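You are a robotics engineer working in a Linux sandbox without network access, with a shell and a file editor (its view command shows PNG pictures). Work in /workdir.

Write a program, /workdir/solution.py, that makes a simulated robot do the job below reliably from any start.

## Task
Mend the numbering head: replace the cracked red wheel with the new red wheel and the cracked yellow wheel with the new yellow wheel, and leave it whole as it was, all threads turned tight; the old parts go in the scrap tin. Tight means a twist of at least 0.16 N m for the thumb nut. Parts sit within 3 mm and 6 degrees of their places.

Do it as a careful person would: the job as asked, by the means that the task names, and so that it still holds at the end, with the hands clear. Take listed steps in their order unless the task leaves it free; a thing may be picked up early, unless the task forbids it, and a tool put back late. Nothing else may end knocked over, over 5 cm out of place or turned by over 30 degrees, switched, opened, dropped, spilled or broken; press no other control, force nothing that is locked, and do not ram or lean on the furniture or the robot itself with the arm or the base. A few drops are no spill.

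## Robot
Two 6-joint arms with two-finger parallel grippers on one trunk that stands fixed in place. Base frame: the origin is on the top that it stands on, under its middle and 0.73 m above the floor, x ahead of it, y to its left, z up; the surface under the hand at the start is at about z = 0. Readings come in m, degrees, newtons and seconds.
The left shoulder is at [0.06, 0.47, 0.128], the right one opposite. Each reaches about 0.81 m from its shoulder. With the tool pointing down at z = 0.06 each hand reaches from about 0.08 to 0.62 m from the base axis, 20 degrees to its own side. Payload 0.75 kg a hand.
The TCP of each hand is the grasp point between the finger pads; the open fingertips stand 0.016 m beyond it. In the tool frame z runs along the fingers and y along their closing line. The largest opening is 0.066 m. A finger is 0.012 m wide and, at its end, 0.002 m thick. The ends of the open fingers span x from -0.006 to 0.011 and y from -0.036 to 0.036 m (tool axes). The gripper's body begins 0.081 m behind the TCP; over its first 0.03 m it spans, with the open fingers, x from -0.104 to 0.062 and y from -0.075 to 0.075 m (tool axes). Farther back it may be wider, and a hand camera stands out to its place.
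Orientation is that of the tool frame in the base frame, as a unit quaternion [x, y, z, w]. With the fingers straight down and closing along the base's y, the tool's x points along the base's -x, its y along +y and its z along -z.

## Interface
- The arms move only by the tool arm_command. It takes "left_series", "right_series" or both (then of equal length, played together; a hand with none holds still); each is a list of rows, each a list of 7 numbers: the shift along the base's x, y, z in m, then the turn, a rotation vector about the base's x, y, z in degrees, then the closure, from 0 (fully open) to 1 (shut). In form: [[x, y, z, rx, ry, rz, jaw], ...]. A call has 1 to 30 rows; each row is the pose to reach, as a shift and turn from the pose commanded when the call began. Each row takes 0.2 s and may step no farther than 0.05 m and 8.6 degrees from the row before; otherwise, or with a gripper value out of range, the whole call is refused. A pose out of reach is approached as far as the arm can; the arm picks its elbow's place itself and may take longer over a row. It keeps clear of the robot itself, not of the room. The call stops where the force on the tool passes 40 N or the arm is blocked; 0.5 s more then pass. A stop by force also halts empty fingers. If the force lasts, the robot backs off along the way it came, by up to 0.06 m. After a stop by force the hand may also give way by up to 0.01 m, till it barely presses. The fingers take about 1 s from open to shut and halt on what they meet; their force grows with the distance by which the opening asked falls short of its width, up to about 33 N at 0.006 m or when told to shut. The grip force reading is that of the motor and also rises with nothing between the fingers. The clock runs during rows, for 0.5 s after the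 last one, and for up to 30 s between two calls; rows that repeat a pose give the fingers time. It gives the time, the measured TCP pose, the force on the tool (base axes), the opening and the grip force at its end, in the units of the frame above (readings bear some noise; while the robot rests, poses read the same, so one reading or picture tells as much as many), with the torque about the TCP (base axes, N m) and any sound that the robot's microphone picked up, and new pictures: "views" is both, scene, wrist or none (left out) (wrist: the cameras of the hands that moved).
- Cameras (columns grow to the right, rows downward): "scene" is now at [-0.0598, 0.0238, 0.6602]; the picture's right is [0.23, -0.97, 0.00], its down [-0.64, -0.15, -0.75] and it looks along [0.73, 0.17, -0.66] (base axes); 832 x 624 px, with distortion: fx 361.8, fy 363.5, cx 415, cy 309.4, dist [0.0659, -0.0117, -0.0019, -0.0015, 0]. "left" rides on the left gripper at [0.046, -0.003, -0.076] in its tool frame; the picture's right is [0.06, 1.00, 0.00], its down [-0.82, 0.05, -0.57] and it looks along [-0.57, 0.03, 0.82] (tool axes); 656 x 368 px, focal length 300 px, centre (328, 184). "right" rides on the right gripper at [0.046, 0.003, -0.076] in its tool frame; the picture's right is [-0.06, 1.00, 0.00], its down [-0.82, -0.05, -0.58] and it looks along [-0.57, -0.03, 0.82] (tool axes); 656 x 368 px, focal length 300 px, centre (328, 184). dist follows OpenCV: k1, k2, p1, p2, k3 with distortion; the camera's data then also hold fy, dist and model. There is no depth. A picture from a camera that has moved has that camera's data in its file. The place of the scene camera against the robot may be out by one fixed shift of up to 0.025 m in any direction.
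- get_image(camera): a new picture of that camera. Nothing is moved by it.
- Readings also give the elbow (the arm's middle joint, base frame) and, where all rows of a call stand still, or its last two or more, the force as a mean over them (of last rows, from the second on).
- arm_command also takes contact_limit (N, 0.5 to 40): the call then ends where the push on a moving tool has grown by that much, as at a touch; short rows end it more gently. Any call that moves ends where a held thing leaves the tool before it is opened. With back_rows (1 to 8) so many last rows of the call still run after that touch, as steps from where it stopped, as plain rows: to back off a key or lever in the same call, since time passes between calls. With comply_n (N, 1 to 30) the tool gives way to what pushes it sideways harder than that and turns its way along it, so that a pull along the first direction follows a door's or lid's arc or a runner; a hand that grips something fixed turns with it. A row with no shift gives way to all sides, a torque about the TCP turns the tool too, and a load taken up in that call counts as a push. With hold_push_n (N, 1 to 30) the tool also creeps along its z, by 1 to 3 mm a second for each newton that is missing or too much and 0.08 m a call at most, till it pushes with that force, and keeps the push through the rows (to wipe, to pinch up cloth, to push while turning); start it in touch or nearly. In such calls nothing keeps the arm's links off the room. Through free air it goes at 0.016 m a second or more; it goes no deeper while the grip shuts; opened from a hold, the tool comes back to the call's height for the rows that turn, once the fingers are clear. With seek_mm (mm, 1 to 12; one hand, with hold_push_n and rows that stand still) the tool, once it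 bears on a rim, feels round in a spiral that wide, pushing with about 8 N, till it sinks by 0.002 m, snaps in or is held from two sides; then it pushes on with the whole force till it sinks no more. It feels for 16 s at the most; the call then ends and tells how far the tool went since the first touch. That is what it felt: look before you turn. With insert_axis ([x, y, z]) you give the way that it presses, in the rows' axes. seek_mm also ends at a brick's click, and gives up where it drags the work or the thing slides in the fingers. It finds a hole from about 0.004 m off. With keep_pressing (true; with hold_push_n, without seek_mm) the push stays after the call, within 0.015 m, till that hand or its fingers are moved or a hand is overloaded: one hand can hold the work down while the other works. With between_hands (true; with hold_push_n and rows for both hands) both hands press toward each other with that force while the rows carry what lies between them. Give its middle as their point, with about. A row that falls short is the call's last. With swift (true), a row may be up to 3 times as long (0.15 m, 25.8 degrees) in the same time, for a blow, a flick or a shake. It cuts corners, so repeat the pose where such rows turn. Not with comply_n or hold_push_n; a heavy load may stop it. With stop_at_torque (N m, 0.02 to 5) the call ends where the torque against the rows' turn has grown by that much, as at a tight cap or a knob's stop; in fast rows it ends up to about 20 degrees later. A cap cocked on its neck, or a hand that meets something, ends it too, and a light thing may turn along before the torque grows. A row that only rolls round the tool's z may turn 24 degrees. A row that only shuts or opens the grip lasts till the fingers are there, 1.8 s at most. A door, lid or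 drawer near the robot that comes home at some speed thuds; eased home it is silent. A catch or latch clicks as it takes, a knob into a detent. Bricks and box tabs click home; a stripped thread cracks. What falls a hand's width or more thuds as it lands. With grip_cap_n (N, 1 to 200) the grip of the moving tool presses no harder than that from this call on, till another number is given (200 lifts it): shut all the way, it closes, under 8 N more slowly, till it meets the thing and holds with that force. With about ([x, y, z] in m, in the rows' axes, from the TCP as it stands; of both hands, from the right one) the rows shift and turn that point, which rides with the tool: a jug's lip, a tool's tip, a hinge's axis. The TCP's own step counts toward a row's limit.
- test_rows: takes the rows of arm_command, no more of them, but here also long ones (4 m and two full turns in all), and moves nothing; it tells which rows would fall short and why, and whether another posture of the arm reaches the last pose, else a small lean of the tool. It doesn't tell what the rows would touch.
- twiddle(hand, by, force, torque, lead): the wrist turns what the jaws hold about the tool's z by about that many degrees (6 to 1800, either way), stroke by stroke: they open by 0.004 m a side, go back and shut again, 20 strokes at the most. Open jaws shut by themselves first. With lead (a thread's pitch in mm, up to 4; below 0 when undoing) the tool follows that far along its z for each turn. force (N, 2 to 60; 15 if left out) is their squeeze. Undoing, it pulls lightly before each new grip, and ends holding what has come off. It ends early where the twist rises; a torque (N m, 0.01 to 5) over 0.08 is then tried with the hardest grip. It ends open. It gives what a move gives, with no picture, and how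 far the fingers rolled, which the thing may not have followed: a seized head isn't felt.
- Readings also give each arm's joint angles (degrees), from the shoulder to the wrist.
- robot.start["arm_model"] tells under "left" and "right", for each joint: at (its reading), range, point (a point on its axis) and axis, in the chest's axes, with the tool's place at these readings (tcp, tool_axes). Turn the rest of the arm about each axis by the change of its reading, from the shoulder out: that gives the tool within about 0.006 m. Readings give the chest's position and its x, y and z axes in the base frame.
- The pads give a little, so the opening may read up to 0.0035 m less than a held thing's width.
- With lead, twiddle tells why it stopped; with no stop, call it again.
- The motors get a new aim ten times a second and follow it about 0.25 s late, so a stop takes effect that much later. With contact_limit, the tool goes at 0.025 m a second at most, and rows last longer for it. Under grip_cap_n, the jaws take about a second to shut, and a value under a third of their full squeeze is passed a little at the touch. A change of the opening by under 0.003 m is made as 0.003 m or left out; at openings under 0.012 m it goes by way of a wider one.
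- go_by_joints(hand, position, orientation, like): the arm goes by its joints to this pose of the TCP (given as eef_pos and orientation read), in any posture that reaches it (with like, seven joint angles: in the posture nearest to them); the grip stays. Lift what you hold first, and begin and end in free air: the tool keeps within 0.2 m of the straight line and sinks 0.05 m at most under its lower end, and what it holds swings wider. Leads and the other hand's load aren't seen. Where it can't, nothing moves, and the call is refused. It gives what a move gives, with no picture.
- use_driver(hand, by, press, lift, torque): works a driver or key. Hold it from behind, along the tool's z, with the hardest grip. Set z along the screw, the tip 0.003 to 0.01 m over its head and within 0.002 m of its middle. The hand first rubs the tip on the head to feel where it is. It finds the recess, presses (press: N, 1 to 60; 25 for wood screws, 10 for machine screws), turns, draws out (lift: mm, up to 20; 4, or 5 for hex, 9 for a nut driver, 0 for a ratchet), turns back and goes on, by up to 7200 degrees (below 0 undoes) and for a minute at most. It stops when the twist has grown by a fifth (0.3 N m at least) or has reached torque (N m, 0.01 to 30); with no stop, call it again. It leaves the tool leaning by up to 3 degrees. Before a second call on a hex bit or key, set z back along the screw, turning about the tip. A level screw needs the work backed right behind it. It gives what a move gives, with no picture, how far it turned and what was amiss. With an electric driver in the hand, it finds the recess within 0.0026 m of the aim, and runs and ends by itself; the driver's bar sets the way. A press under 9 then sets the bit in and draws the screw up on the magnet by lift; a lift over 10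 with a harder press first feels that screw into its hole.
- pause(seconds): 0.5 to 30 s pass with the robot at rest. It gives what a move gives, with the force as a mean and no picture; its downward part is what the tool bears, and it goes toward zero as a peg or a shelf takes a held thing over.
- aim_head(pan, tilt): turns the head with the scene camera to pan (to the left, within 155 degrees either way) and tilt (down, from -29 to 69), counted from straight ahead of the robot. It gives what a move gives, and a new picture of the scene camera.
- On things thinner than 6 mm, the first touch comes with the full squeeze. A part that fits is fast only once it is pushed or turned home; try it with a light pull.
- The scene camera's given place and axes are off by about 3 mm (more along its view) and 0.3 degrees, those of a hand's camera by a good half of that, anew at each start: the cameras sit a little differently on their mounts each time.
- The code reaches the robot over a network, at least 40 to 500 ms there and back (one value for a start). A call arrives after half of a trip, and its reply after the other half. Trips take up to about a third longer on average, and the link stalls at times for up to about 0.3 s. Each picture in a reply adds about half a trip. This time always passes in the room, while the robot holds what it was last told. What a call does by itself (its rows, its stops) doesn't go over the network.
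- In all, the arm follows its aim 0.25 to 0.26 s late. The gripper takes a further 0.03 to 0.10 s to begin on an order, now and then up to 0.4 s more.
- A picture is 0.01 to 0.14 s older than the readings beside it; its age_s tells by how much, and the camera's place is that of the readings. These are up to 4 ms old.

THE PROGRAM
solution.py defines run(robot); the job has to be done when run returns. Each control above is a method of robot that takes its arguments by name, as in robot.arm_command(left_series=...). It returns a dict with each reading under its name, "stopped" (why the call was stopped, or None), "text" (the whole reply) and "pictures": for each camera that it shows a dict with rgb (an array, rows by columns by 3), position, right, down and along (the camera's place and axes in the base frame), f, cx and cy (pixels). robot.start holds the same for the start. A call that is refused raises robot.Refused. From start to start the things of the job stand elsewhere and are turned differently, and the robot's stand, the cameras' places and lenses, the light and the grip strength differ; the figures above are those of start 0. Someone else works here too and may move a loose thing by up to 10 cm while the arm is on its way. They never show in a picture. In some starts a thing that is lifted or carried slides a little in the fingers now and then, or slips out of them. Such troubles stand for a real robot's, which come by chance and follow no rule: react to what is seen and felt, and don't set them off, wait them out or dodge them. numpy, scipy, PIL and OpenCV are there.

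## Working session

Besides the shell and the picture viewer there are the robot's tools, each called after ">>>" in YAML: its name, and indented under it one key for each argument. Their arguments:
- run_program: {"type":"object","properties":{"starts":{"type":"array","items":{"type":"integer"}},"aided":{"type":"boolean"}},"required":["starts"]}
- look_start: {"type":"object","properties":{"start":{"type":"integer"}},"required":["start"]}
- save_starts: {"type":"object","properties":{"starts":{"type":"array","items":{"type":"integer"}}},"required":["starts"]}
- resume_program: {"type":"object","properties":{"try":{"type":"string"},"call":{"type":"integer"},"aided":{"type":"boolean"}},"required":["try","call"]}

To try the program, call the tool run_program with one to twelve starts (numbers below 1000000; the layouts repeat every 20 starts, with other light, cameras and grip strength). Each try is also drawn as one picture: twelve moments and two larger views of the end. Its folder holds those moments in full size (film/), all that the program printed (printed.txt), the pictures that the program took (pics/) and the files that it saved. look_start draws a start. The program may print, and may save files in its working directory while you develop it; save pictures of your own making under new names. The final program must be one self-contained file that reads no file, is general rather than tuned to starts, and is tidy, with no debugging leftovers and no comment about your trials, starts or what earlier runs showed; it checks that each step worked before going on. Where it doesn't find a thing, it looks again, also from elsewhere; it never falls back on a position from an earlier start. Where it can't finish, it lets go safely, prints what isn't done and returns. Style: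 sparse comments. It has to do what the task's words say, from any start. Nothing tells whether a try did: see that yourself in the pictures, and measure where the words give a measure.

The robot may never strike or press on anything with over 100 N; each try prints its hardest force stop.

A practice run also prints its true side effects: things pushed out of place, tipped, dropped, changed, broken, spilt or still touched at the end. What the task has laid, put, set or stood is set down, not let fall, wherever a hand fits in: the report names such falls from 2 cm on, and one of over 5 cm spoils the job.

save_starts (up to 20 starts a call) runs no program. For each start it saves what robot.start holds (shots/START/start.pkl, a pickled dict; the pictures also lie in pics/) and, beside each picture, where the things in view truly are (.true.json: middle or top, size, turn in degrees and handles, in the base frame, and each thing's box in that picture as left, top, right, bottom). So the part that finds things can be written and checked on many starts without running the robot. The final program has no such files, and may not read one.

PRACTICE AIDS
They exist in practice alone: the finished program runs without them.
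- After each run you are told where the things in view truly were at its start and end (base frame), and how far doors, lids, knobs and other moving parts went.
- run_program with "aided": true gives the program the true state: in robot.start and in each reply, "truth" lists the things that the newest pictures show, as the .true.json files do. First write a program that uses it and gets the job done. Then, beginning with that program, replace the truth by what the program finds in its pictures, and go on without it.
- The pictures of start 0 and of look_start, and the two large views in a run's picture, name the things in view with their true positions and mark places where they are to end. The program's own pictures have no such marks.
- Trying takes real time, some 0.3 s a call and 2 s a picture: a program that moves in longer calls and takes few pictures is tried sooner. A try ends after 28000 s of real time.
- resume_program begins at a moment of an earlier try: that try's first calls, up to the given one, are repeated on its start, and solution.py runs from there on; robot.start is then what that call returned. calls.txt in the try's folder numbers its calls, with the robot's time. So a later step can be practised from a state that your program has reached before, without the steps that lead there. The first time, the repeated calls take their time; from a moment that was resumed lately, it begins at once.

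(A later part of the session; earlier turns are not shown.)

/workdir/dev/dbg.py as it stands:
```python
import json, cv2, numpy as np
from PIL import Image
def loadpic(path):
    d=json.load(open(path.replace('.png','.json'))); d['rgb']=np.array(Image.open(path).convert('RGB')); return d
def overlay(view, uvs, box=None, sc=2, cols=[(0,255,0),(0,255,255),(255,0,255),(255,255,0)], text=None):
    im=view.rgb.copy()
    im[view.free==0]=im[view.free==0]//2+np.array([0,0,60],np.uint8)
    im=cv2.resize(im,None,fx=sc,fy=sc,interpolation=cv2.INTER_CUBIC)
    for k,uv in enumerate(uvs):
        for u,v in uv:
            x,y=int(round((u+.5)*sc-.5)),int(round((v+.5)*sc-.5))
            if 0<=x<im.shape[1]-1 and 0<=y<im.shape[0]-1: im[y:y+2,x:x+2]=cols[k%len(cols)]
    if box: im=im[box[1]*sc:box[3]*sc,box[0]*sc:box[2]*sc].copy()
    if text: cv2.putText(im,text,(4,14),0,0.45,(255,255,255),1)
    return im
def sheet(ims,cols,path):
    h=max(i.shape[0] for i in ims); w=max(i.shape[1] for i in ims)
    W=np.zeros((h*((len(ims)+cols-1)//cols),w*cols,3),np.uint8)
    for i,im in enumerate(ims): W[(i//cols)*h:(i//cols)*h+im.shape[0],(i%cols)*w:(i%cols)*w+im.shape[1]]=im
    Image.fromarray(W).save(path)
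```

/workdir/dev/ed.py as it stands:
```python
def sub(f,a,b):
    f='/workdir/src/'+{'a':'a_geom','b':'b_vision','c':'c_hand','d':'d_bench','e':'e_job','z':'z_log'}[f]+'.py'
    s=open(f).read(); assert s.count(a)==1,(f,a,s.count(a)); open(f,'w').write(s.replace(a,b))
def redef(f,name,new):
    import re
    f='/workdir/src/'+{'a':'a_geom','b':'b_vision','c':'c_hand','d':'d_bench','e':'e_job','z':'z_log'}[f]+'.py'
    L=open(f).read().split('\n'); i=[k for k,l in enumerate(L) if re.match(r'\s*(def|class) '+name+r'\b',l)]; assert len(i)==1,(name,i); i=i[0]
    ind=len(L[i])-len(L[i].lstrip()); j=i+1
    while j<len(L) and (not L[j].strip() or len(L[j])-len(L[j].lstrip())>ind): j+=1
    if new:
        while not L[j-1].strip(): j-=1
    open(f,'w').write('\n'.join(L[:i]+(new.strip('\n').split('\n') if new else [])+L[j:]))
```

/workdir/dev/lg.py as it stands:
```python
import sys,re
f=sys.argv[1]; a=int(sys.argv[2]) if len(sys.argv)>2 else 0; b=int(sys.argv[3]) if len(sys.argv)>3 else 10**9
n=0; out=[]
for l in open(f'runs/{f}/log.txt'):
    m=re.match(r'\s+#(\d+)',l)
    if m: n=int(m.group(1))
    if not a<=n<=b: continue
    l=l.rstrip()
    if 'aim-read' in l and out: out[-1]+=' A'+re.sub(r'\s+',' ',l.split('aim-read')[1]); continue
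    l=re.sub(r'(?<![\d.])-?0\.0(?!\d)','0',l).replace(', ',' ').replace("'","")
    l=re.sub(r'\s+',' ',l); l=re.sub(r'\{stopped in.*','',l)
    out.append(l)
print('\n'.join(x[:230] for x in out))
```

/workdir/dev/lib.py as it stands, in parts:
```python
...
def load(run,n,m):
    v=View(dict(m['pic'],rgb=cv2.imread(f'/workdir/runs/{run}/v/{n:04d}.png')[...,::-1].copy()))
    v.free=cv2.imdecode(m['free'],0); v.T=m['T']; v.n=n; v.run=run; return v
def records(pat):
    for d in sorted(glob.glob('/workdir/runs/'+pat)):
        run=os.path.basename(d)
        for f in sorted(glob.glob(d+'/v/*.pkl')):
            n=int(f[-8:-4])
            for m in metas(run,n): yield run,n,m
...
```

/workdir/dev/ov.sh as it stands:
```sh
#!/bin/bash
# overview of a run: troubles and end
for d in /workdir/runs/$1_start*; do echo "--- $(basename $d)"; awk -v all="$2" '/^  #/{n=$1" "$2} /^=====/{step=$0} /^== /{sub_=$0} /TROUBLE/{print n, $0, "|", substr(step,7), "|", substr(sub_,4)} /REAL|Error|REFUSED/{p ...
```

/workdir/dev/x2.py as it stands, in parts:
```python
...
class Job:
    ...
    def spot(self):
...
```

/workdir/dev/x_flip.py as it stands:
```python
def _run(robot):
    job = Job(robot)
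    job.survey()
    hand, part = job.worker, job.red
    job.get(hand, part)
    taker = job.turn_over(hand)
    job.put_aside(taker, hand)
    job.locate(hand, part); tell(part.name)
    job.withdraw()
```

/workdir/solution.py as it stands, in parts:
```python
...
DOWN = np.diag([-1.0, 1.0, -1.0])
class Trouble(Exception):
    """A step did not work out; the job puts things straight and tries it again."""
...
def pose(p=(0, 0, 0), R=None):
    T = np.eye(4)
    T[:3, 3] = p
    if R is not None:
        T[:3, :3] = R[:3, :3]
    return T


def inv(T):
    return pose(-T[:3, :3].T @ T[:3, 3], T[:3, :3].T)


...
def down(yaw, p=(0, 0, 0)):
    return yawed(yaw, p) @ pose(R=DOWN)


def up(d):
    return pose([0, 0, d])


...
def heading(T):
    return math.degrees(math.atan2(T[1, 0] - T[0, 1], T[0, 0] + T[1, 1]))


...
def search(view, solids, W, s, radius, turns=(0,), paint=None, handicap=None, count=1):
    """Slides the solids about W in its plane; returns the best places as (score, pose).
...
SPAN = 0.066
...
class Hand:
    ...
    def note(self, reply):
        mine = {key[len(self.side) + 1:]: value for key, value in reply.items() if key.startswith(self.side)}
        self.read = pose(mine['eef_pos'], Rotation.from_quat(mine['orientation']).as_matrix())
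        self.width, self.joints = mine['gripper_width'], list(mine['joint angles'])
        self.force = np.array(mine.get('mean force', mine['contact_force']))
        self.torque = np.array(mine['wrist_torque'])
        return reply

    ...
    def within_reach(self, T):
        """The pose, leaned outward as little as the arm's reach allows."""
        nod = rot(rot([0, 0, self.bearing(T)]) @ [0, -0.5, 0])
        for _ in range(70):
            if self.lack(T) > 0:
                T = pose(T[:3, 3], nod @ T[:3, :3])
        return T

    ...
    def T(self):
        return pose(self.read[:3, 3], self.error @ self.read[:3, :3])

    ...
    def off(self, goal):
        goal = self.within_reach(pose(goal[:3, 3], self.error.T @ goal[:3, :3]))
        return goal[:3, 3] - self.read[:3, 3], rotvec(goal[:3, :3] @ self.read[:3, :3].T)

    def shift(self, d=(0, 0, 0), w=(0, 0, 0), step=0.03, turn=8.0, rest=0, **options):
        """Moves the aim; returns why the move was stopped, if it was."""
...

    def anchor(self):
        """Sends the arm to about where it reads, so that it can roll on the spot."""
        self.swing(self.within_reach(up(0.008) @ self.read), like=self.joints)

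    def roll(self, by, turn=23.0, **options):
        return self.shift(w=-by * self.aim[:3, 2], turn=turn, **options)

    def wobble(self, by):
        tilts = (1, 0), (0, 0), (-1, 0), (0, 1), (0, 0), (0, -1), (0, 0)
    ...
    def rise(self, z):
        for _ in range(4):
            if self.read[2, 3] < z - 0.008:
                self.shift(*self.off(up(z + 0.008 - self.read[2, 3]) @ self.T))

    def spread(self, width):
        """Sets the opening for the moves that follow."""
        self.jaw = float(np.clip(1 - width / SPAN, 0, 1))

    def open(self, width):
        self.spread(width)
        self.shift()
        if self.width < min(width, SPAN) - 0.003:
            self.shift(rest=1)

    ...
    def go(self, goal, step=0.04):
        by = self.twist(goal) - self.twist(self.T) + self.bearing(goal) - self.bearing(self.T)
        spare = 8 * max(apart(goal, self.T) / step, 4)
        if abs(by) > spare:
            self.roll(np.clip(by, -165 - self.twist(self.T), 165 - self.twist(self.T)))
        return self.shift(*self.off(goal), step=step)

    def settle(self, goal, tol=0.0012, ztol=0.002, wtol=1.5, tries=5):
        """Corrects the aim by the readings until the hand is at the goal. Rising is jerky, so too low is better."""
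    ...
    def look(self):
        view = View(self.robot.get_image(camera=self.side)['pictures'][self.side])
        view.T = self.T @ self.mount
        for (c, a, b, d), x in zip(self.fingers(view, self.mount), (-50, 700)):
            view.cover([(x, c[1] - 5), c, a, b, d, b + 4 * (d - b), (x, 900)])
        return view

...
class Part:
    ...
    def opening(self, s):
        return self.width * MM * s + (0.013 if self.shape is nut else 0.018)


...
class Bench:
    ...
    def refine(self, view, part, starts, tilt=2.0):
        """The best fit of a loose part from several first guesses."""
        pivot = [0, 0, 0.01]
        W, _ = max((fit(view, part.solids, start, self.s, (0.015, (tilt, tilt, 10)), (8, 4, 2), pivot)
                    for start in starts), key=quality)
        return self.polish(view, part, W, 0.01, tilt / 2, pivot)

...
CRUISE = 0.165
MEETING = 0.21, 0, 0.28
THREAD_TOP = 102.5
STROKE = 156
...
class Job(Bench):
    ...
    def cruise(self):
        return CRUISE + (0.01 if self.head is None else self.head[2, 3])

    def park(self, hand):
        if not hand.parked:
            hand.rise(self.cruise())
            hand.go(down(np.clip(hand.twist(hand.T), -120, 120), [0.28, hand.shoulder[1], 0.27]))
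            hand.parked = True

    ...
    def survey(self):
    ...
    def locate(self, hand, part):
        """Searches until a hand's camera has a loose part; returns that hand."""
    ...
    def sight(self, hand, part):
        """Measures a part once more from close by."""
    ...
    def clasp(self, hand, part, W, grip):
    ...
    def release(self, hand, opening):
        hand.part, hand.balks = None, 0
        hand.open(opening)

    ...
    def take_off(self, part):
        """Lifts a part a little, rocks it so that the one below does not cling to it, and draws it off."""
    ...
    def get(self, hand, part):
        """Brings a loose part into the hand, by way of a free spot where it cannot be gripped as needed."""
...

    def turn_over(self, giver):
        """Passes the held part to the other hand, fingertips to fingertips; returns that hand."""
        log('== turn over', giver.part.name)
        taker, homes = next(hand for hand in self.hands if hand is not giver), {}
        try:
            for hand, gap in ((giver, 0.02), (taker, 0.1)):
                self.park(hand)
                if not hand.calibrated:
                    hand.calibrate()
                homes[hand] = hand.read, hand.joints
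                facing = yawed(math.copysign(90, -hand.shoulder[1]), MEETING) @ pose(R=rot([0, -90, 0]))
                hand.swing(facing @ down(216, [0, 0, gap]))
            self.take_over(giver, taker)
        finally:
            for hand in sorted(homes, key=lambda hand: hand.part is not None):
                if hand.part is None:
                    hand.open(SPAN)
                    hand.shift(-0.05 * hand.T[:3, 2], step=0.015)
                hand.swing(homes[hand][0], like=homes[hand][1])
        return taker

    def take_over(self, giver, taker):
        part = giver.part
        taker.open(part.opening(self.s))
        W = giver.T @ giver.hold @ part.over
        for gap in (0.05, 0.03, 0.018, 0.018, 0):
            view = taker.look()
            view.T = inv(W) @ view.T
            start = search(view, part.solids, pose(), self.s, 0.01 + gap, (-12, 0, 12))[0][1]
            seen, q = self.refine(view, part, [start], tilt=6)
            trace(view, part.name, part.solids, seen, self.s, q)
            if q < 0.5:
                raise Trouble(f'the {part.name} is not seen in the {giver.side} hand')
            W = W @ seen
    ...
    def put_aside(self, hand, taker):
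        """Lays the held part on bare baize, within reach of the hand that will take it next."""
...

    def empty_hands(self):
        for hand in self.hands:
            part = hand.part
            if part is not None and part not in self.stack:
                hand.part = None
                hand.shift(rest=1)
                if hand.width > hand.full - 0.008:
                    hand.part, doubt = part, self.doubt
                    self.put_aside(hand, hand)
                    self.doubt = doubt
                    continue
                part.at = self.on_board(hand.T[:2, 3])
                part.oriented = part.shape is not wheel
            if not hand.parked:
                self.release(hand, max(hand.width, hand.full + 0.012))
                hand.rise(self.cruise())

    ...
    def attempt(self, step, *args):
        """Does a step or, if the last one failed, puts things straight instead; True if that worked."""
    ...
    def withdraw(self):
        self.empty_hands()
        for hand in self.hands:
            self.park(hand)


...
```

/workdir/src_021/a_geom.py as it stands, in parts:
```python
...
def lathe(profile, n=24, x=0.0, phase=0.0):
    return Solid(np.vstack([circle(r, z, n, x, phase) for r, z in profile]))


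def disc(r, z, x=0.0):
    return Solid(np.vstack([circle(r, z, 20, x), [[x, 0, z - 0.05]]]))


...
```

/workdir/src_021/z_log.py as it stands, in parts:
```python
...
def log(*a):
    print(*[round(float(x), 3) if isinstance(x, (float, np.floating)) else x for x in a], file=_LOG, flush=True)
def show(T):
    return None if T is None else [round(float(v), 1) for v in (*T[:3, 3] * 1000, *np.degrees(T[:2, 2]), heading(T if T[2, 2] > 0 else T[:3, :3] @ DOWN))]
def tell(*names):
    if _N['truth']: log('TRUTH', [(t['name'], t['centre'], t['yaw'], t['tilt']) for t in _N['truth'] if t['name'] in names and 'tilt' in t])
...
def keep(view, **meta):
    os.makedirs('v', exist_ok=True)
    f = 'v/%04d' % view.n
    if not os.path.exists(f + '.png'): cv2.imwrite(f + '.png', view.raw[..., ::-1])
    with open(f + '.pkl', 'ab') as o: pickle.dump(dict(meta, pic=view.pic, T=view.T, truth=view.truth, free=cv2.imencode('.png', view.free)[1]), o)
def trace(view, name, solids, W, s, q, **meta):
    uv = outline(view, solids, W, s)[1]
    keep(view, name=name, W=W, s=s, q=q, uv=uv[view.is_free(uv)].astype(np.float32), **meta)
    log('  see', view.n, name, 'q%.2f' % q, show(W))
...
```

```bash
cd /workdir && python dev/lg.py 025_start46 30 100 | sed 's/ A \[.*//' | cut -c1-220
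```

```text
 #30 36 L (1r [1.4 -0.8 3.6 -0.2 -0.4 0.3]) > p [362.7 328.1 26.3] z [-1.3 -4.4] y-145.1 F [-1.2 -0.2 -1.0] T-0.05 w58.0/0
 #31 37 L (1r [1.1 -0.6 5.6 -0.1 -0.4 -0.3]) > p [362.7 327.7 28.7] z [-1.4 -4.5] y-144.9 F [0 -0.6 -2.7] T0.04 w58.0/0
 #32 38 L (2r [0 0 0 0 0 0]) > p [363.2 328.2 29.2] z [-1.3 -4.6] y-145.1 F [-0.1 -0.1 -0.5] T0.02 w38.8/26 {grip_cap_n: 28}
 taken [-0.4 0 -19.6 0.4 0 -162.0]
== turn over red wheel
 #33 40 L (6r [0 0 153.7 0 0 0]) > p [368.0 327.0 180.3] z [-1.3 -4.6] y-145.5 F [-0.6 -0.1 -2.3] T-0.04 w38.8/26
 #34 42 L (5r [-88.0 142.9 89.7 0.6 1.6 25.5]) > p [280.9 467.9 273.6] z [-0.2 -4.5] y-119.4 F [-0.9 -0.3 -0.7] T0.07 w38.8/26
 #35 REFUSED go_by_joints it found no way there; nothing moved
 #36 43 L go_by_joints > p [280.9 468.0 273.1] z [-0.4 -4.5] y-119.4 F [-0.1 -0.5 -0.3] T-0.01 w38.8/26
Traceback (most recent call last):
 File "solution.py" line 1552 in run
 _run(Spy(robot))
 ~~~~^^^^^^^^^^^^
 File "solution.py" line 1561 in _run
 taker = job.turn_over(hand)
 File "solution.py" line 1143 in turn_over
 hand.swing(facing @ down(216 [0 0 gap]))
 ~~~~~~~~~~^^^^^^^^^^^^^^^^^^^^^^^^^^^^^^^^^
 File "solution.py" line 413 in swing
 self.note(self.robot.go_by_joints(hand=self.side position=aim[:3 3].tolist() orientation=orientation **posture))
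 ~~~~~~~~~~~~~~~~~~~~~~~^^^^^^^^^^^^^^^^^^^^^^^^^^^^^^^^^^^^^^^^^^^^^^^^^^^^^^^^^^^^^^^^^^^^^^^^^^^^^^^^^^
 File "solution.py" line 1514 in call
 r = f(**kw)
Refused: it found no way there; nothing moved

REAL 44.144 CPU 5.206 12:50:46
```

```bash
cd /workdir && python - <<'E'
exec(open('dev/ed.py').read())
redef('c','swing','')
redef('c','anchor','''
    def anchor(self):
        """Sends the arm to about where it reads, so that its aim is known and it can roll on the spot."""
        aim = self.within_reach(up(0.008) @ self.read)
        self.note(self.robot.go_by_joints(hand=self.side, position=aim[:3, 3].tolist(), like=self.joints,
                                          orientation=Rotation.from_matrix(aim[:3, :3]).as_quat().tolist()))
        self.aim, self.anchored = aim, True
''')
redef('e','take_over','')
redef('e','turn_over','''
    def turn_over(self, giver):
        """Passes the held part to the other hand, fingertips to fingertips; returns that hand."""
        part, taker = giver.part, next(hand for hand in self.hands if hand is not giver)
        log('== turn over', part.name)
        self.park(taker)
        taker.spread(part.opening(self.s))
        for hand, gap in ((giver, 0.02), (taker, 0.13)):
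            side = np.sign(hand.shoulder[1])
            hand.parked = False
            hand.rise(self.cruise())
            hand.go(down(36, MEETING + [0, side * gap, 0]))
            hand.shift(w=[-90 * side, 0, 0])
            log(hand.joints)
        W = giver.T @ giver.hold @ part.over
        for gap in (0.05, 0.03, 0.018, 0.018, 0):
            view = taker.look()
            view.T = inv(W) @ view.T
            start = search(view, part.solids, pose(), self.s, 0.01 + gap, (-12, 0, 12))[0][1]
            seen, q = self.refine(view, part, [start], tilt=6)
            trace(view, part.name, part.solids, seen, self.s, q)
            if q < 0.5:
                raise Trouble(f'the {part.name} is not seen in the {giver.side} hand')
            W = W @ seen
            grip = min((part.grip(yaw, self.s) for yaw in part.grips), key=lambda T: np.linalg.norm(taker.off(W @ T)[1]))
            log('  rel', show(inv(W) @ taker.T), show(grip))
            taker.shift(*taker.off(W @ up(gap) @ grip), step=0.01)
        log('  rel', show(inv(W) @ taker.T), show(grip))
        keep(taker.look())
        self.clasp(taker, part, W, grip)
        self.release(giver, SPAN)
        return taker
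''')
sub('e','''    def empty_hands(self):
        for hand in self.hands:''','''    def empty_hands(self):
        for hand in sorted(self.hands, key=lambda hand: hand.part is not None):''')
E
cat src/[a-e]_*.py src/z_log.py dev/x_flip.py > solution.py
```

```text
(no output)
```

>>> run_program:
  starts: [46]
  aided: true

```text
start 46: the program ran to its end; ended at 34 s after 27 calls; force stops 0; side effects: none; picture: runs/026_start46/film.png
truly, at the start (base frame, m): white wheel middle [0.354, 0.194, 0.042], turned -91.0 degrees; red wheel middle [0.366, 0.329, 0.014], turned 49.0 degrees; blue wheel middle [0.354, 0.194, 0.068], turned -91.0 degrees; yellow wheel middle [0.358, 0.442, 0.014], turned 65.0 degrees; end plate middle [0.354, 0.187, 0.093], turned -91.0 degrees; thumb nut middle [0.354, 0.194, 0.106], turned -91.0 degrees; cracked red wheel middle [0.354, 0.194, 0.055], turned -91.0 degrees; cracked yellow wheel middle [0.354, 0.194, 0.081], turned -91.0 degrees; scrap tin top [0.406, -0.006, 0.011], turned -91.0 degrees; scrap tin middle [0.406, -0.006, 0.017], turned -91.0 degrees; library seal press lever middle [0.311, 0.65, 0.128], turned to -0.0 degrees (shut 0.0, open 26.0); library seal press seal die middle [0.338, 0.649, 0.054], slid to -0.0 (shut 0.0, open 0.016); service block middle [0.354, 0.194, 0.058], turned -91.0 degrees; sleeve heat sealer bar middle [0.617, 0.415, 0.091], turned to -0.0 degrees (shut 0.0, open 24.0); grey baize board middle [0.354, 0.194, 0.001], turned -91.0 degrees; library seal press middle [0.338, 0.649, 0.045], turned -91.0 degrees
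truly, at the end (base frame, m): white wheel middle [0.354, 0.194, 0.042], turned -91.0 degrees; red wheel middle [0.438, 0.267, 0.014], turned 42.0 degrees; blue wheel middle [0.354, 0.194, 0.068], turned -91.0 degrees; yellow wheel middle [0.358, 0.442, 0.014], turned 65.0 degrees; end plate middle [0.354, 0.187, 0.093], turned -91.0 degrees; thumb nut middle [0.354, 0.194, 0.106], turned -91.0 degrees; cracked red wheel middle [0.354, 0.194, 0.055], turned -91.0 degrees; cracked yellow wheel middle [0.354, 0.194, 0.081], turned -91.0 degrees; scrap tin top [0.406, -0.006, 0.011], turned -91.0 degrees; service block middle [0.354, 0.194, 0.058], turned -91.0 degrees; grey baize board middle [0.354, 0.194, 0.001], turned -91.0 degrees; numbering press knob middle [0.312, -0.5, 0.07], turned to -0.0 degrees (shut 0.0, open 18.0); sleeve heat sealer middle [0.606, 0.415, 0.033], turned -91.0 degrees; sleeve heat sealer bar middle [0.617, 0.415, 0.091], turned to -0.0 degrees (shut 0.0, open 24.0); numbering press middle [0.316, -0.5, 0.038], turned -91.0 degrees; library seal press seal die middle [0.338, 0.649, 0.054], slid to -0.0 (shut 0.0, open 0.016)
truly, parts that move: library seal press lever turns from 0 (shut) to 26 (open) degrees: -0 at the start, -0 to -0 on the way, -0 at the end; library seal press seal die slides from 0 (shut) to 16 (open) mm: -0 at the start, -0 to -0 on the way, -0 at the end; sleeve heat sealer bar turns from 0 (shut) to 24 (open) degrees: -0 at the start, -0 to -0 on the way, -0 at the end; numbering press knob turns from 0 (shut) to 18 (open) degrees: -0 at the start, -0 to -0 on the way, -0 at the end; postage printer print key slides from 0 (shut) to 3 (open) mm: -0 at the start, -0 to -0 on the way, -0 at the end
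me} is not where it was')
<run_path>.Trouble: the red wheel is not where it was
```

```bash
cd /workdir && python dev/lg.py 026_start46 33 100 | sed 's/ A \[.*//' | cut -c1-260
```

```text
(no output)
```

```bash
cd /workdir && cat > dev/x_flip.py <<'E'
def _run(robot):
    job = Job(robot)
    job.survey()
    def flip(part):
        hand = job.worker
        if part in job.stack: job.take_off(part)
        else: job.get(hand, part)
        job.put_aside(job.turn_over(hand), hand)
        job.locate(hand, part); tell(part.name)
        for h in (0.07, 0.04):
            hand.settle(down(heading(hand.T[:3,:3] @ DOWN), part.at[:3, 3] + [0, 0, h]), 0.004, 0.008, 3)
            job.sight(hand, part)
        done.append(part)
    done = []
    for part in job.red, job.yellow, job.nut:
        for _ in range(5):
            if part not in done: job.attempt(flip, part)
    job.withdraw()
E
cat src/[a-e]_*.py src/z_log.py dev/x_flip.py > solution.py
```

```text
(no output)
```

>>> run_program:
  starts: [46]
  aided: true

```text
start 46: the program ran to its end; ended at 40 s after 33 calls; force stops 0; side effects: head red is still touched; picture: runs/027_start46/film.png
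truly, at the start (base frame, m): white wheel middle [0.354, 0.194, 0.042], turned -91.0 degrees; red wheel middle [0.366, 0.329, 0.014], turned 49.0 degrees; blue wheel middle [0.354, 0.194, 0.068], turned -91.0 degrees; yellow wheel middle [0.358, 0.442, 0.014], turned 65.0 degrees; end plate middle [0.354, 0.187, 0.093], turned -91.0 degrees; thumb nut middle [0.354, 0.194, 0.106], turned -91.0 degrees; cracked red wheel middle [0.354, 0.194, 0.055], turned -91.0 degrees; cracked yellow wheel middle [0.354, 0.194, 0.081], turned -91.0 degrees; scrap tin top [0.406, -0.006, 0.011], turned -91.0 degrees; scrap tin middle [0.406, -0.006, 0.017], turned -91.0 degrees; library seal press lever middle [0.311, 0.65, 0.128], turned to -0.0 degrees (shut 0.0, open 26.0); library seal press seal die middle [0.338, 0.649, 0.054], slid to -0.0 (shut 0.0, open 0.016); service block middle [0.354, 0.194, 0.058], turned -91.0 degrees; sleeve heat sealer bar middle [0.617, 0.415, 0.091], turned to -0.0 degrees (shut 0.0, open 24.0); grey baize board middle [0.354, 0.194, 0.001], turned -91.0 degrees; library seal press middle [0.338, 0.649, 0.045], turned -91.0 degrees
truly, at the end (base frame, m): white wheel middle [0.354, 0.194, 0.042], turned -91.0 degrees; red wheel middle [0.366, 0.333, 0.158], turned 51.0 degrees; blue wheel middle [0.354, 0.194, 0.068], turned -91.0 degrees; yellow wheel middle [0.358, 0.442, 0.014], turned 65.0 degrees; end plate middle [0.354, 0.187, 0.093], turned -91.0 degrees; thumb nut middle [0.354, 0.194, 0.106], turned -91.0 degrees; cracked red wheel middle [0.354, 0.194, 0.055], turned -91.0 degrees; cracked yellow wheel middle [0.354, 0.194, 0.081], turned -91.0 degrees; scrap tin top [0.406, -0.006, 0.011], turned -91.0 degrees; service block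 middle [0.354, 0.194, 0.058], turned -91.0 degrees; numbering press knob middle [0.312, -0.5, 0.07], turned to -0.0 degrees (shut 0.0, open 18.0); grey baize board middle [0.354, 0.194, 0.001], turned -91.0 degrees; numbering press middle [0.316, -0.5, 0.038], turned -91.0 degrees; sleeve heat sealer bar middle [0.617, 0.415, 0.091], turned to -0.0 degrees (shut 0.0, open 24.0); sleeve heat sealer middle [0.606, 0.415, 0.033], turned -91.0 degrees; library seal press lever middle [0.311, 0.65, 0.128], turned to -0.0 degrees (shut 0.0, open 26.0)
truly, parts that move: library seal press lever turns from 0 (shut) to 26 (open) degrees: -0 at the start, -0 to -0 on the way, -0 at the end; library seal press seal die slides from 0 (shut) to 16 (open) mm: -0 at the start, -0 to -0 on the way, -0 at the end; sleeve heat sealer bar turns from 0 (shut) to 24 (open) degrees: -0 at the start, -0 to -0 on the way, -0 at the end; numbering press knob turns from 0 (shut) to 18 (open) degrees: -0 at the start, -0 to -0 on the way, -0 at the end; postage printer print key slides from 0 (shut) to 3 (open) mm: -0 at the start, -0 to -0 on the way, -0 at the end
~~~~~~~~~~~~~~~~~~~
TypeError: can only concatenate tuple (not "list") to tuple
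```

```bash
cd /workdir && bash dev/ov.sh 027 all; n=$(awk '/^  #/{n=substr($1,2)} /== turn over/{print n; exit}' runs/027_start46/log.txt); python dev/lg.py 027_start46 $n $((n+26)) | sed 's/ A \[.*//' | cut -c1-260
```

```text
--- 027_start46
#20 28 == grasp red wheel left 162
#32 38 == turn over red wheel
#33 40 TypeError: can only concatenate tuple (not "list") to tuple
#33 40 REAL 44.288 CPU 5.606 12:53:36
 #32 38 L (2r [0 0 0 0 0 0]) > p [364.7 327.6 28.4] z [-0.8 -4.6] y-144.9 F [0 -0.3 2.0] T-0.02 w38.8/26 {grip_cap_n: 28}
 taken [0.5 0 -18.7 -0.1 0 -162.0]
== turn over red wheel
 #33 40 L (6r [0 0 154.5 0 0 0]) > p [363.4 328.8 172.9] z [-2.2 -4.0] y-144.8 F [-0.2 -0.3 -2.5] T-0.06 w38.8/26
Traceback (most recent call last):
 File "solution.py" line 1539 in run
 _run(Spy(robot))
 ~~~~^^^^^^^^^^^^
 File "solution.py" line 1559 in _run
 if part not in done: job.attempt(flip part)
 ~~~~~~~~~~~^^^^^^^^^^^^
 File "solution.py" line 1449 in attempt
 step(*args)
 ~~~~^^^^^^^
 File "solution.py" line 1550 in flip
 job.put_aside(job.turn_over(hand) hand)
 ~~~~~~~~~~~~~^^^^^^
 File "solution.py" line 1139 in turn_over
 hand.go(down(36 MEETING + [0 side * gap 0]))
 ~~~~~~~~^~~~~~~~~~~~~~~~~~~~
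TypeError: can only concatenate tuple (not "list") to tuple

REAL 44.288 CPU 5.606 12:53:36
```

```bash
cd /workdir && python - <<'E'
exec(open('dev/ed.py').read())
sub('e',"MEETING = 0.21, 0, 0.28\n","")
sub('e',"down(36, MEETING + [0, side * gap, 0])","down(36, [0.21, side * gap, 0.28])")
E
cat src/[a-e]_*.py src/z_log.py dev/x_flip.py > solution.py
```

```text
(no output)
```

>>> run_program:
  starts: [46]
  aided: true

```text
start 46: the program ran to its end; ended at 476 s after 365 calls; force stops 0; side effects: none; picture: runs/028_start46/film.png
truly, at the start (base frame, m): white wheel middle [0.354, 0.194, 0.042], turned -91.0 degrees; red wheel middle [0.366, 0.329, 0.014], turned 49.0 degrees; blue wheel middle [0.354, 0.194, 0.068], turned -91.0 degrees; yellow wheel middle [0.358, 0.442, 0.014], turned 65.0 degrees; end plate middle [0.354, 0.187, 0.093], turned -91.0 degrees; thumb nut middle [0.354, 0.194, 0.106], turned -91.0 degrees; cracked red wheel middle [0.354, 0.194, 0.055], turned -91.0 degrees; cracked yellow wheel middle [0.354, 0.194, 0.081], turned -91.0 degrees; scrap tin top [0.406, -0.006, 0.011], turned -91.0 degrees; scrap tin middle [0.406, -0.006, 0.017], turned -91.0 degrees; library seal press lever middle [0.311, 0.65, 0.128], turned to -0.0 degrees (shut 0.0, open 26.0); library seal press seal die middle [0.338, 0.649, 0.054], slid to -0.0 (shut 0.0, open 0.016); service block middle [0.354, 0.194, 0.058], turned -91.0 degrees; sleeve heat sealer bar middle [0.617, 0.415, 0.091], turned to -0.0 degrees (shut 0.0, open 24.0); grey baize board middle [0.354, 0.194, 0.001], turned -91.0 degrees; library seal press middle [0.338, 0.649, 0.045], turned -91.0 degrees
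truly, at the end (base frame, m): white wheel middle [0.352, 0.194, 0.042], turned -93.0 degrees; red wheel middle [0.251, 0.012, 0.014], turned 121.0 degrees; blue wheel middle [0.352, 0.194, 0.068], turned -93.0 degrees; yellow wheel middle [0.287, -0.067, 0.014], turned -74.0 degrees; end plate middle [0.352, 0.186, 0.093], turned -93.0 degrees; thumb nut middle [0.301, 0.049, 0.014], turned 113.0 degrees; cracked red wheel middle [0.352, 0.194, 0.055], turned -93.0 degrees; cracked yellow wheel middle [0.352, 0.194, 0.081], turned -93.0 degrees; scrap tin top [0.406, -0.006, 0.011], turned -91.0 degrees; numbering press knob middle [0.312, -0.5, 0.07], turned to -0.0 degrees (shut 0.0, open 18.0); library seal press lever middle [0.311, 0.65, 0.128], turned to -0.0 degrees (shut 0.0, open 26.0); numbering press middle [0.316, -0.5, 0.038], turned -91.0 degrees; library seal press seal die middle [0.338, 0.649, 0.054], slid to -0.0 (shut 0.0, open 0.016); library seal press middle [0.338, 0.649, 0.045], turned -91.0 degrees; postage printer print key middle [0.582, -0.295, 0.125], slid to -0.0 (shut 0.0, open 0.003); service block middle [0.352, 0.193, 0.058], turned -93.0 degrees
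truly, parts that move: library seal press lever turns from 0 (shut) to 26 (open) degrees: -0 at the start, -0 to -0 on the way, -0 at the end; library seal press seal die slides from 0 (shut) to 16 (open) mm: -0 at the start, -0 to -0 on the way, -0 at the end; sleeve heat sealer bar turns from 0 (shut) to 24 (open) degrees: -0 at the start, -0 to -0 on the way, -0 at the end; numbering press knob turns from 0 (shut) to 18 (open) degrees: -0 at the start, -0 to -0 on the way, -0 at the end; postage printer print key slides from 0 (shut) to 3 (open) mm: -0 at the start, -0 to -0 on the way, -0 at the end; desk right top drawer slides from 0 (shut) to 360 (open) mm: 0 at the start, 0 to 0 on the way, 0 at the end
```

```bash
cd /workdir && bash dev/ov.sh 028 all | grep -v "grasp thumb"; n=$(awk '/^  #/{n=substr($1,2)} /== turn over/{print n; exit}' runs/028_start46/log.txt); python dev/lg.py 028_start46 $n $((n+24)) | sed 's/ A \[.*//' | cut -c1-260
```

```text
--- 028_start46
#19 27 == grasp red wheel left 162
#30 37 == turn over red wheel
#50 63 == put aside red wheel
#81 109 == grasp yellow wheel left 18
#87 114 TROUBLE the yellow wheel is not where it was |  | grasp yellow wheel left 18
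#96 122 == grasp yellow wheel left 18
#105 130 == turn over yellow wheel
#124 155 == put aside yellow wheel
#153 203 TROUBLE the yellow wheel is not where it was |  | put aside yellow wheel
#167 223 == grasp yellow wheel left 162
#177 232 == turn over yellow wheel
#198 257 == put aside yellow wheel
#322 417 == turn over thumb nut
#342 441 == put aside thumb nut
#365 476 REAL 776.826 CPU 18.885 13:07:16
 #30 37 L (2r [0 0 0 0 0 0]) > p [364.4 328.8 27.2] z [-1.0 -4.8] y-144.9 F [-0.4 -0.1 0.9] T-0.03 w38.8/26 {grip_cap_n: 28}
 taken [1.1 0 -18.3 0.3 0 -162.0]
== turn over red wheel
 #31 38 L (6r [0 0 155.0 0 0 0]) > p [363.4 329.5 172.3] z [-2.5 -4.0] y-144.9 F [0.4 -0.4 -0.7] T-0.07 w38.8/26
 #32 41 L (8r [0 0 0 1.5 15.0 180.2]) > p [363.4 329.9 174.8] z [-2.2 -4.0] y35.3 F [0.9 0 0.1] T0.01 w38.8/26
 #33 43 L (10r [-153.4 -309.9 105.2 -0.6 -1.4 0.7]) > p [213.4 22.5 281.3] z [0.1 -3.9] y36.6 F [-1.4 3.0 -3.1] T-0.02 w38.8/26
 #34 46 L (12r [0 0 0 -90.0 0 0]) > p [210.5 18.5 285.4] z [0.4 -57.2] y37.3 F [0 -0.3 1.2] T-0.01 w38.8/26
[59.4 -3.8 0 126.1 136.2 46.3 -17.3]
 #35 48 R (5r [0 0 0 0 0 98.7]) > p [278.0 -470.0 275.8] z [-1.3 1.5] y35.2 F [-0.9 0 -2.0] T0.01 w58.0/0
 #36 50 R (9r [-68.0 340.0 4.2 -1.5 -1.3 0.8]) > p [211.8 -135.3 278.5] z [0.4 -1.1] y36.8 F [-1.6 -0.9 -1.5] T0.01 w58.0/0
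 #37 53 R (12r [0 0 0 90.0 0 0]) > p [210.0 -129.3 282.9] z [0.5 57.3] y36.2 F [-0.2 1.0 0.4] T-0.02 w58.0/0
[43.6 -22.6 0 140.7 113.3 51.5 -72.6]
 see 38 red wheel q0.58 [-4.9 -17.0 8.0 -2.8 -4.1 -2.0]
 rel [14.5 22.1 133.2 -2.8 -3.4 89.7] [0 0 19.5 0 0 90.0]
 #39 55 R (7r [-20.8 65.7 -3.2 -0.2 -0.4 -4.4]) > p [191.1 -68.6 271.6] z [5.6 57.0] y30.7 F [0.2 -2.2 -0.2] T0.07 w58.0/0
 see 40 red wheel q0.60 [-0.3 1.0 -2.2 2.6 -3.7 0.3]
 rel [4.8 0.8 76.8 3.3 -3.5 88.9] [0 0 19.5 0 0 90.0]
 #41 57 R (3r [-0.6 27.3 4.8 4.7 -1.6 -0.8]) > p [191.5 -40.8 275.5] z [6.6 56.9] y30.9 F [-0.2 -2.5 0.5] T0.01 w58.0/0
 see 42 red wheel q0.60 [0.7 0.1 0.5 -3.5 -0.4 0.1]
 rel [3.5 0.3 48.3 -3.1 -0.4 90.0] [0 0 19.5 0 0 90.0]
 #43 58 R (2r [-0.7 11.1 2.7 -2.1 0.4 -2.2]) > p [190.3 -29.3 278.4] z [8.4 56.7] y29.1 F [-0.5 -2.7 -0.5] T0.04 w58.0/0
 see 44 red wheel q0.61 [-0.3 -0.8 0.9 1.1 0.6 -0.3]
 rel [-0.9 0 36.2 0.4 0.6 90.3] [0 0 19.5 0 0 90.0]
 #45 59 R (1r [0.3 -1.3 -0.7 0 0.3 0.7]) > p [186.8 -28.4 277.6] z [7.4 56.8] y30.3 F [-1.2 -1.6 0.5] T-0.01 w58.0/0
 see 46 red wheel q0.61 [0.3 0.2 -0.3 -1.4 0.3 -0.1]
 rel [-1.8 -3.7 36.1 -1.5 0 90.5] [0 0 19.5 0 0 90.0]
 #47 60 R (2r [6.4 15.9 0.7 -1.1 0.7 -0.9]) > p [197.9 -15.1 278.0] z [8.7 56.6] y28.4 F [-0.3 -2.3 -1.4] T0.03 w58.0/0
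 rel [3.3 3.8 21.3 0.3 0.4 90.0] [0 0 19.5 0 0 90.0]
 #49 62 R (2r [0 0 0 0 0 0]) > p [197.4 -13.5 280.2] z [8.9 56.6] y28.3 F [-0.7 -3.0 -0.2] T0.26 w38.8/26 {grip_cap_n: 28}
 taken [-4.8 0 -19.8 0.6 0 -90.0]
 #50 63 L (1r [0 0 0 0 0 0]) > p [213.9 19.4 284.2] z [1.0 -57.1] y38.3 F [0.4 0.6 0.8] T-0.01 w65.7/0
== put aside red wheel
 #51 67 L (14r [66.1 450.5 -14.2 81.3 59.7 46.6]) > p [275.7 467.5 270.2] z [-3.9 -3.4] y105.0 F [-1.2 -0.6 -1.7] T0.05 w65.7/0
 #52 68 R go_by_joints > p [197.5 -13.6 274.1] z [8.9 56.6] y28.0 F [-0.9 -0.4 -0.6] T0.04 w38.8/26
mount right [ 0.95 1.13 -4.94] 0.544
 #54 71 R (12r [104.9 -49.8 -99.9 -87.3 12.2 1.6]) > p [299.1 -64.2 179.1] z [-0.7 0.9] y30.9 F [-0.8 -3.6 1.0] T-0.01 w38.8/26
 held [-4.6 -0.2 -16.5 0.6 0 -89.4] loose q0.63 [-4.6 -0.1 -16.6 0.3 -0.4 -89.4]
 see 55 held red wheel q0.62 [295.0 -66.5 162.6 1.2 -0.6 -58.6]
 bare 55 0 1.0
mount right [-0.07 0.05 0.17] 0.591
```

```bash
cd /workdir && grep -h "TRUTH\|  rel\|taken\|turn over\|  see .*\(wheel\|nut\)\|  down" runs/028_start46/log.txt | awk '/turn over/{k=24} k-->0' | sed 's/,//g' | cut -c1-110 | tail -74; python dev/vs.py 1 3 120,0,540,300 028_start46 38 46 48 330 336 340
```

```text
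TRUTH [('red wheel' [0.251 0.012 0.014] 121.0 180)]
  see 73 red wheel q0.61 [246.9 11.5 12.7 -1.3 -0.9 -57.2]
  see 75 red wheel q0.62 [247.4 11.3 13.8 -2.6 -1.4 -56.7]
  see 79 yellow wheel q0.79 [356.1 437.6 8.6 0.3 -1.0 -5.0]
  see 82 yellow wheel q0.80 [351.9 441.4 8.6 0.0 -1.2 67.1]
  see 86 yellow wheel q0.82 [358.8 440.8 8.8 -0.6 -1.4 68.3]
  see 88 yellow wheel q0.15 [365.1 428.9 8.3 -0.2 0.1 76.1]
== turn over yellow wheel
  see 112 yellow wheel q0.59 [14.5 11.2 12.3 3.8 5.7 -1.8]
  rel [-21.4 -9.6 127.7 2.7 3.3 -127.2] [0.0 0.0 19.5 0.0 0.0 -126.0]
  see 114 yellow wheel q0.54 [-0.4 -0.3 -0.9 4.0 0.5 0.5]
  rel [-8.8 5.8 73.3 3.5 1.0 -127.3] [0.0 0.0 19.5 0.0 0.0 -126.0]
  see 116 yellow wheel q0.58 [0.3 1.2 1.4 -1.8 0.1 -0.6]
  rel [-0.6 -1.2 47.8 -2.1 -0.3 -125.0] [0.0 0.0 19.5 0.0 0.0 -126.0]
  see 118 yellow wheel q0.58 [-0.1 -0.5 -0.2 0.5 0.7 -0.3]
  rel [3.6 2.6 37.1 0.9 0.9 -125.6] [0.0 0.0 19.5 0.0 0.0 -126.0]
  see 120 yellow wheel q0.57 [0.2 0.2 -0.2 -0.2 -0.5 -0.0]
  rel [-1.0 0.1 36.7 -0.3 -0.3 -126.3] [0.0 0.0 19.5 0.0 0.0 -126.0]
  rel [-3.4 -1.4 20.9 -0.2 -0.4 -126.0] [0.0 0.0 19.5 0.0 0.0 -126.0]
  taken [-2.6 0.0 -20.2 0.5 0.0 126.0]
  see 128 held yellow wheel q0.55 [300.9 -154.6 157.9 1.0 -0.5 142.8]
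  down 1.863 [282.9 -68.4 11.2 0.4 0.0 141.3]
  see 139 yellow wheel q0.58 [278.8 -66.2 13.6 -1.1 -1.0 -2.6]
  see 144 yellow wheel q0.57 [279.0 -67.3 14.9 -1.1 -0.3 -2.9]
  see 148 yellow wheel q0.60 [280.4 -68.6 9.3 -1.1 -0.9 -3.2]
TRUTH [('yellow wheel' [0.283 -0.069 0.014] -39.0 180)]
  see 154 yellow wheel q0.00 [280.4 -68.6 9.3 0.0 0.0 140.8]
  see 164 yellow wheel q0.57 [279.8 -67.2 16.6 -0.6 -2.1 -2.9]
  see 168 yellow wheel q0.58 [278.9 -66.6 14.8 -1.4 -0.7 -3.0]
  see 172 yellow wheel q0.58 [279.4 -68.9 14.6 -0.8 1.7 142.2]
  see 174 yellow wheel q0.57 [279.6 -69.5 15.1 -2.3 3.5 142.6]
== turn over yellow wheel
  see 186 yellow wheel q0.85 [-3.3 -17.3 14.7 -4.3 -2.9 -2.3]
  rel [22.4 31.1 126.5 -5.4 -6.0 89.1] [0.0 0.0 19.5 0.0 0.0 90.0]
  see 188 yellow wheel q0.72 [-0.2 -0.2 -1.6 2.3 1.4 -0.1]
  rel [6.1 -3.5 75.9 2.9 1.6 89.3] [0.0 0.0 19.5 0.0 0.0 90.0]
  see 190 yellow wheel q0.79 [1.0 1.3 -1.4 -2.4 -3.5 -0.5]
  rel [3.4 1.8 49.3 -1.7 -3.1 90.7] [0.0 0.0 19.5 0.0 0.0 90.0]
  see 192 yellow wheel q0.77 [-0.4 -1.3 1.7 2.0 2.4 0.2]
  rel [-1.9 -0.2 36.4 1.4 2.0 90.1] [0.0 0.0 19.5 0.0 0.0 90.0]
  see 194 yellow wheel q0.76 [0.0 0.3 -0.3 0.1 0.1 -0.2]
  rel [-1.9 -4.0 36.2 0.3 0.1 89.9] [0.0 0.0 19.5 0.0 0.0 90.0]
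  rel [-1.2 0.5 20.9 0.0 0.0 90.3] [0.0 0.0 19.5 0.0 0.0 90.0]
  taken [-0.1 0.0 -20.5 -0.3 0.0 -90.0]
  see 201 held yellow wheel q0.73 [307.9 -152.4 157.3 -0.2 -0.7 -74.0]
  down -2.026 [286.8 -66.8 7.2 -0.2 -0.2 -74.7]
  see 211 yellow wheel q0.79 [283.0 -64.2 10.2 -1.0 -0.9 -2.0]
TRUTH [('yellow wheel' [0.287 -0.067 0.014] -74.0 0)]
  see 214 yellow wheel q0.78 [283.1 -67.1 12.0 -0.2 0.1 -73.3]
  see 216 yellow wheel q0.74 [283.3 -67.0 12.2 0.1 0.3 -73.1]
  see 221 thumb nut q0.74 [350.1 191.9 101.9 0.2 -0.1 -99.6]
  see 224 thumb nut q0.80 [350.1 192.6 100.9 -0.2 0.0 -76.9]
  taken [-1.5 0.0 -18.4 0.5 0.0 111.0]
  see 238 thumb nut q0.79 [350.4 191.8 102.6 0.2 -0.0 -76.7]
  see 241 thumb nut q0.80 [350.0 191.9 101.9 -0.1 -0.0 -102.0]
== turn over thumb nut
  see 330 thumb nut q0.79 [-17.2 3.3 7.6 -0.6 -0.9 -1.3]
  rel [15.2 -13.5 134.2 -0.7 -0.1 -0.7] [0.0 0.0 21.5 0.0 0.0 0.0]
  see 332 thumb nut q0.75 [2.4 1.2 -4.3 -6.0 -1.8 13.6]
  rel [1.5 -6.2 80.9 -6.1 -0.9 -14.7] [0.0 0.0 21.5 0.0 0.0 0.0]
  see 334 thumb nut q0.72 [-3.5 -1.4 5.6 7.6 4.0 -9.0]
  rel [-1.5 -4.1 45.6 6.4 4.9 9.4] [0.0 0.0 21.5 0.0 0.0 0.0]
  see 336 thumb nut q0.75 [0.2 1.0 -0.6 0.5 -1.1 12.9]
  rel [-5.3 -4.1 37.1 0.4 -1.5 -13.0] [0.0 0.0 21.5 0.0 0.0 0.0]
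  see 338 thumb nut q0.73 [-0.6 -0.2 0.4 0.6 0.3 -4.6]
  rel [-2.9 2.9 37.4 -0.1 0.9 3.8] [0.0 0.0 21.5 0.0 0.0 0.0]
  rel [6.9 2.5 25.3 0.9 0.3 1.2] [0.0 0.0 21.5 0.0 0.0 0.0]
  taken [-6.5 0.0 -24.5 0.5 0.0 0.0]
  see 346 held thumb nut q0.74 [322.9 -36.9 148.0 1.4 -0.5 15.2]
  down -6.746 [301.4 47.9 2.3 0.4 0.5 15.0]
  see 356 thumb nut q0.83 [296.9 49.8 -0.1 0.4 0.5 10.8]
TRUTH [('thumb nut' [0.301 0.049 0.014] 113.0 180)]
  see 359 thumb nut q0.73 [298.1 47.6 4.6 0.2 0.7 9.2]
  see 361 thumb nut q0.74 [298.1 48.1 4.2 0.4 0.9 8.3]
```

```bash
cd /workdir && python dev/vs.py 1 3 120,0,540,300 028_start46 186 194 196 330 338 340 154 356 361; python dev/lg.py 028_start46 148 154 | cut -c1-200
```

```text
 #149 200 L (20r [1.7 -454.0 -185.6 -1.5 -4.0 0.3]) > p [279.7 19.6 87.3] z [0.9 -2.8] y108.2 F [-1.5 3.1 -0.6] T-0.05 w65.7/0 A [ 6.67 -3.22 12.23] [-1.08 -1.75 0.18]
 #150 201 L (4r [0.6 -75.0 -7.6 -0.6 3.6 0]) > p [280.3 18.9 87.1] z [1.0 -3.0] y108.2 F [-1.3 2.6 -0.3] T-0.05 w65.7/0 {left hand out of reach approached as far as the arm can: row 1 (row 1: the arm 
 #151 202 L (3r [0.1 -74.4 -7.8 -0.4 3.6 0]) > p [280.3 18.9 87.1] z [1.0 -3.0] y108.2 F [-1.5 2.9 0.2] T-0.06 w65.7/0 {left hand out of reach approached as far as the arm can: row 1 (row 1: the arm w
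 #152 203 L (3r [0.1 -74.4 -7.8 -0.4 3.6 0]) > p [280.3 18.9 87.1] z [1.0 -3.0] y108.2 F [-1.3 2.6 -0.3] T-0.03 w65.7/0 {left hand out of reach approached as far as the arm can: row 1 (row 1: the arm 
 #153 203 L (3r [0.1 -74.4 -7.8 -0.4 3.6 0]) > p [280.3 18.9 87.1] z [1.0 -3.0] y108.2 F [-1.9 2.0 -0.3] T-0.02 w65.7/0 {left hand out of reach approached as far as the arm can: row 1 (row 1: the arm 
 see 154 yellow wheel q0.00 [280.4 -68.6 9.3 0 0 140.8]
TROUBLE the yellow wheel is not where it was
```

View /workdir/pics/m.png

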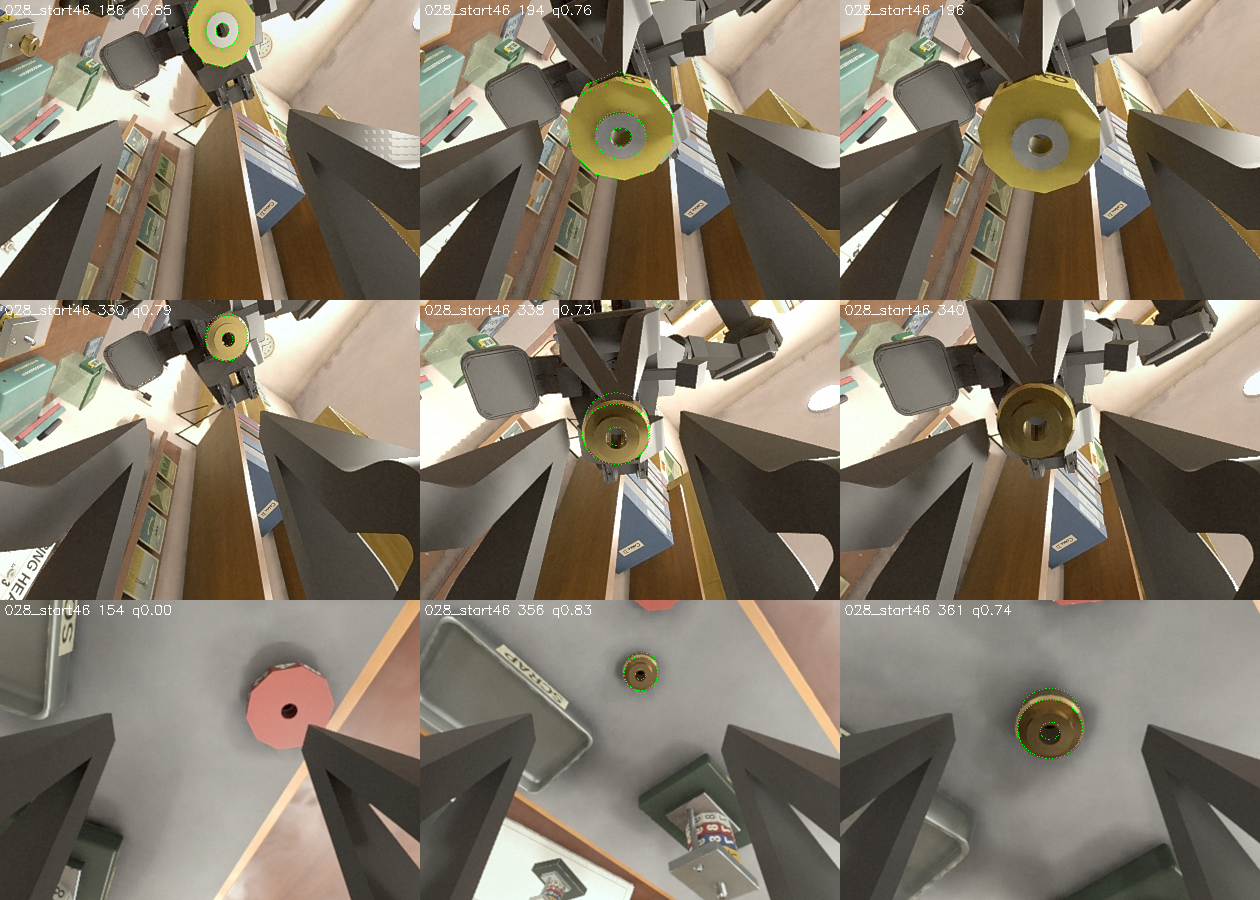

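```bash
cd /workdir && cat > dev/collar.py <<'E'
exec(open('dev/lib.py').read())
COLLAR=[lathe([(8,16),(8,20.3)])]
def collar(v,W,s):
    return search(v,[disc(8,18.5)],W,s,0.0015)[0][0]
def ring(v,W,s):
    return max(search(v,[disc(r,17)],W,s,0.002)[0][0] for r in (7.6,8,8.4))
R=[]
for run,n,m in list(records('02[01]_start*'))+list(records(sys.argv[1])):
    if m.get('name') not in('thumb nut','held thumb nut') or m['q']<0.55: continue
    d=np.linalg.norm(m['T'][:3,3]-m['W'][:3,3])
    if d>0.17 or (0.08<m['W'][2,3]<0.125): continue
    v=load(run,n,m)
    t=[x['tilt'] for x in (m['truth'] or []) if x['name']=='thumb nut']
    R.append((run,n,round(d,3),t,round(collar(v,m['W'],m['s']),2),round(ring(v,m['W'],m['s']),2)))
A=np.array([r[4:] for r in R if r[0]<'022']); print(len(A)); print(np.percentile(A,[0,50,95,99,100],axis=0).T)
print(sorted([r for r in R if r[0]<'022'],key=lambda r:-r[5])[:4])
for r in R:
    if r[0]>'022': print(r)
E
python dev/collar.py '028_*'
```

```text
120
[[0.06 0.22 0.36 0.41 0.43]
 [0.11 0.28 0.41 0.43 0.46]]
[('021_start40', 446, np.float64(0.163), [], 0.37, 0.46), ('020_start7', 155, np.float64(0.109), [0], 0.39, 0.43), ('021_start40', 448, np.float64(0.129), [], 0.41, 0.43), ('020_start26', 422, np.float64(0.165), [0], 0.29, 0.42)]
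('028_start46', 332, np.float64(0.169), [93], 0.44, 0.5)
('028_start46', 334, np.float64(0.134), [93], 0.38, 0.47)
('028_start46', 336, np.float64(0.128), [93], 0.36, 0.41)
('028_start46', 338, np.float64(0.128), [93], 0.32, 0.36)
('028_start46', 346, np.float64(0.116), [177], 0.29, 0.39)
('028_start46', 359, np.float64(0.153), [180], 0.37, 0.35)
('028_start46', 361, np.float64(0.131), [180], 0.29, 0.34)
```

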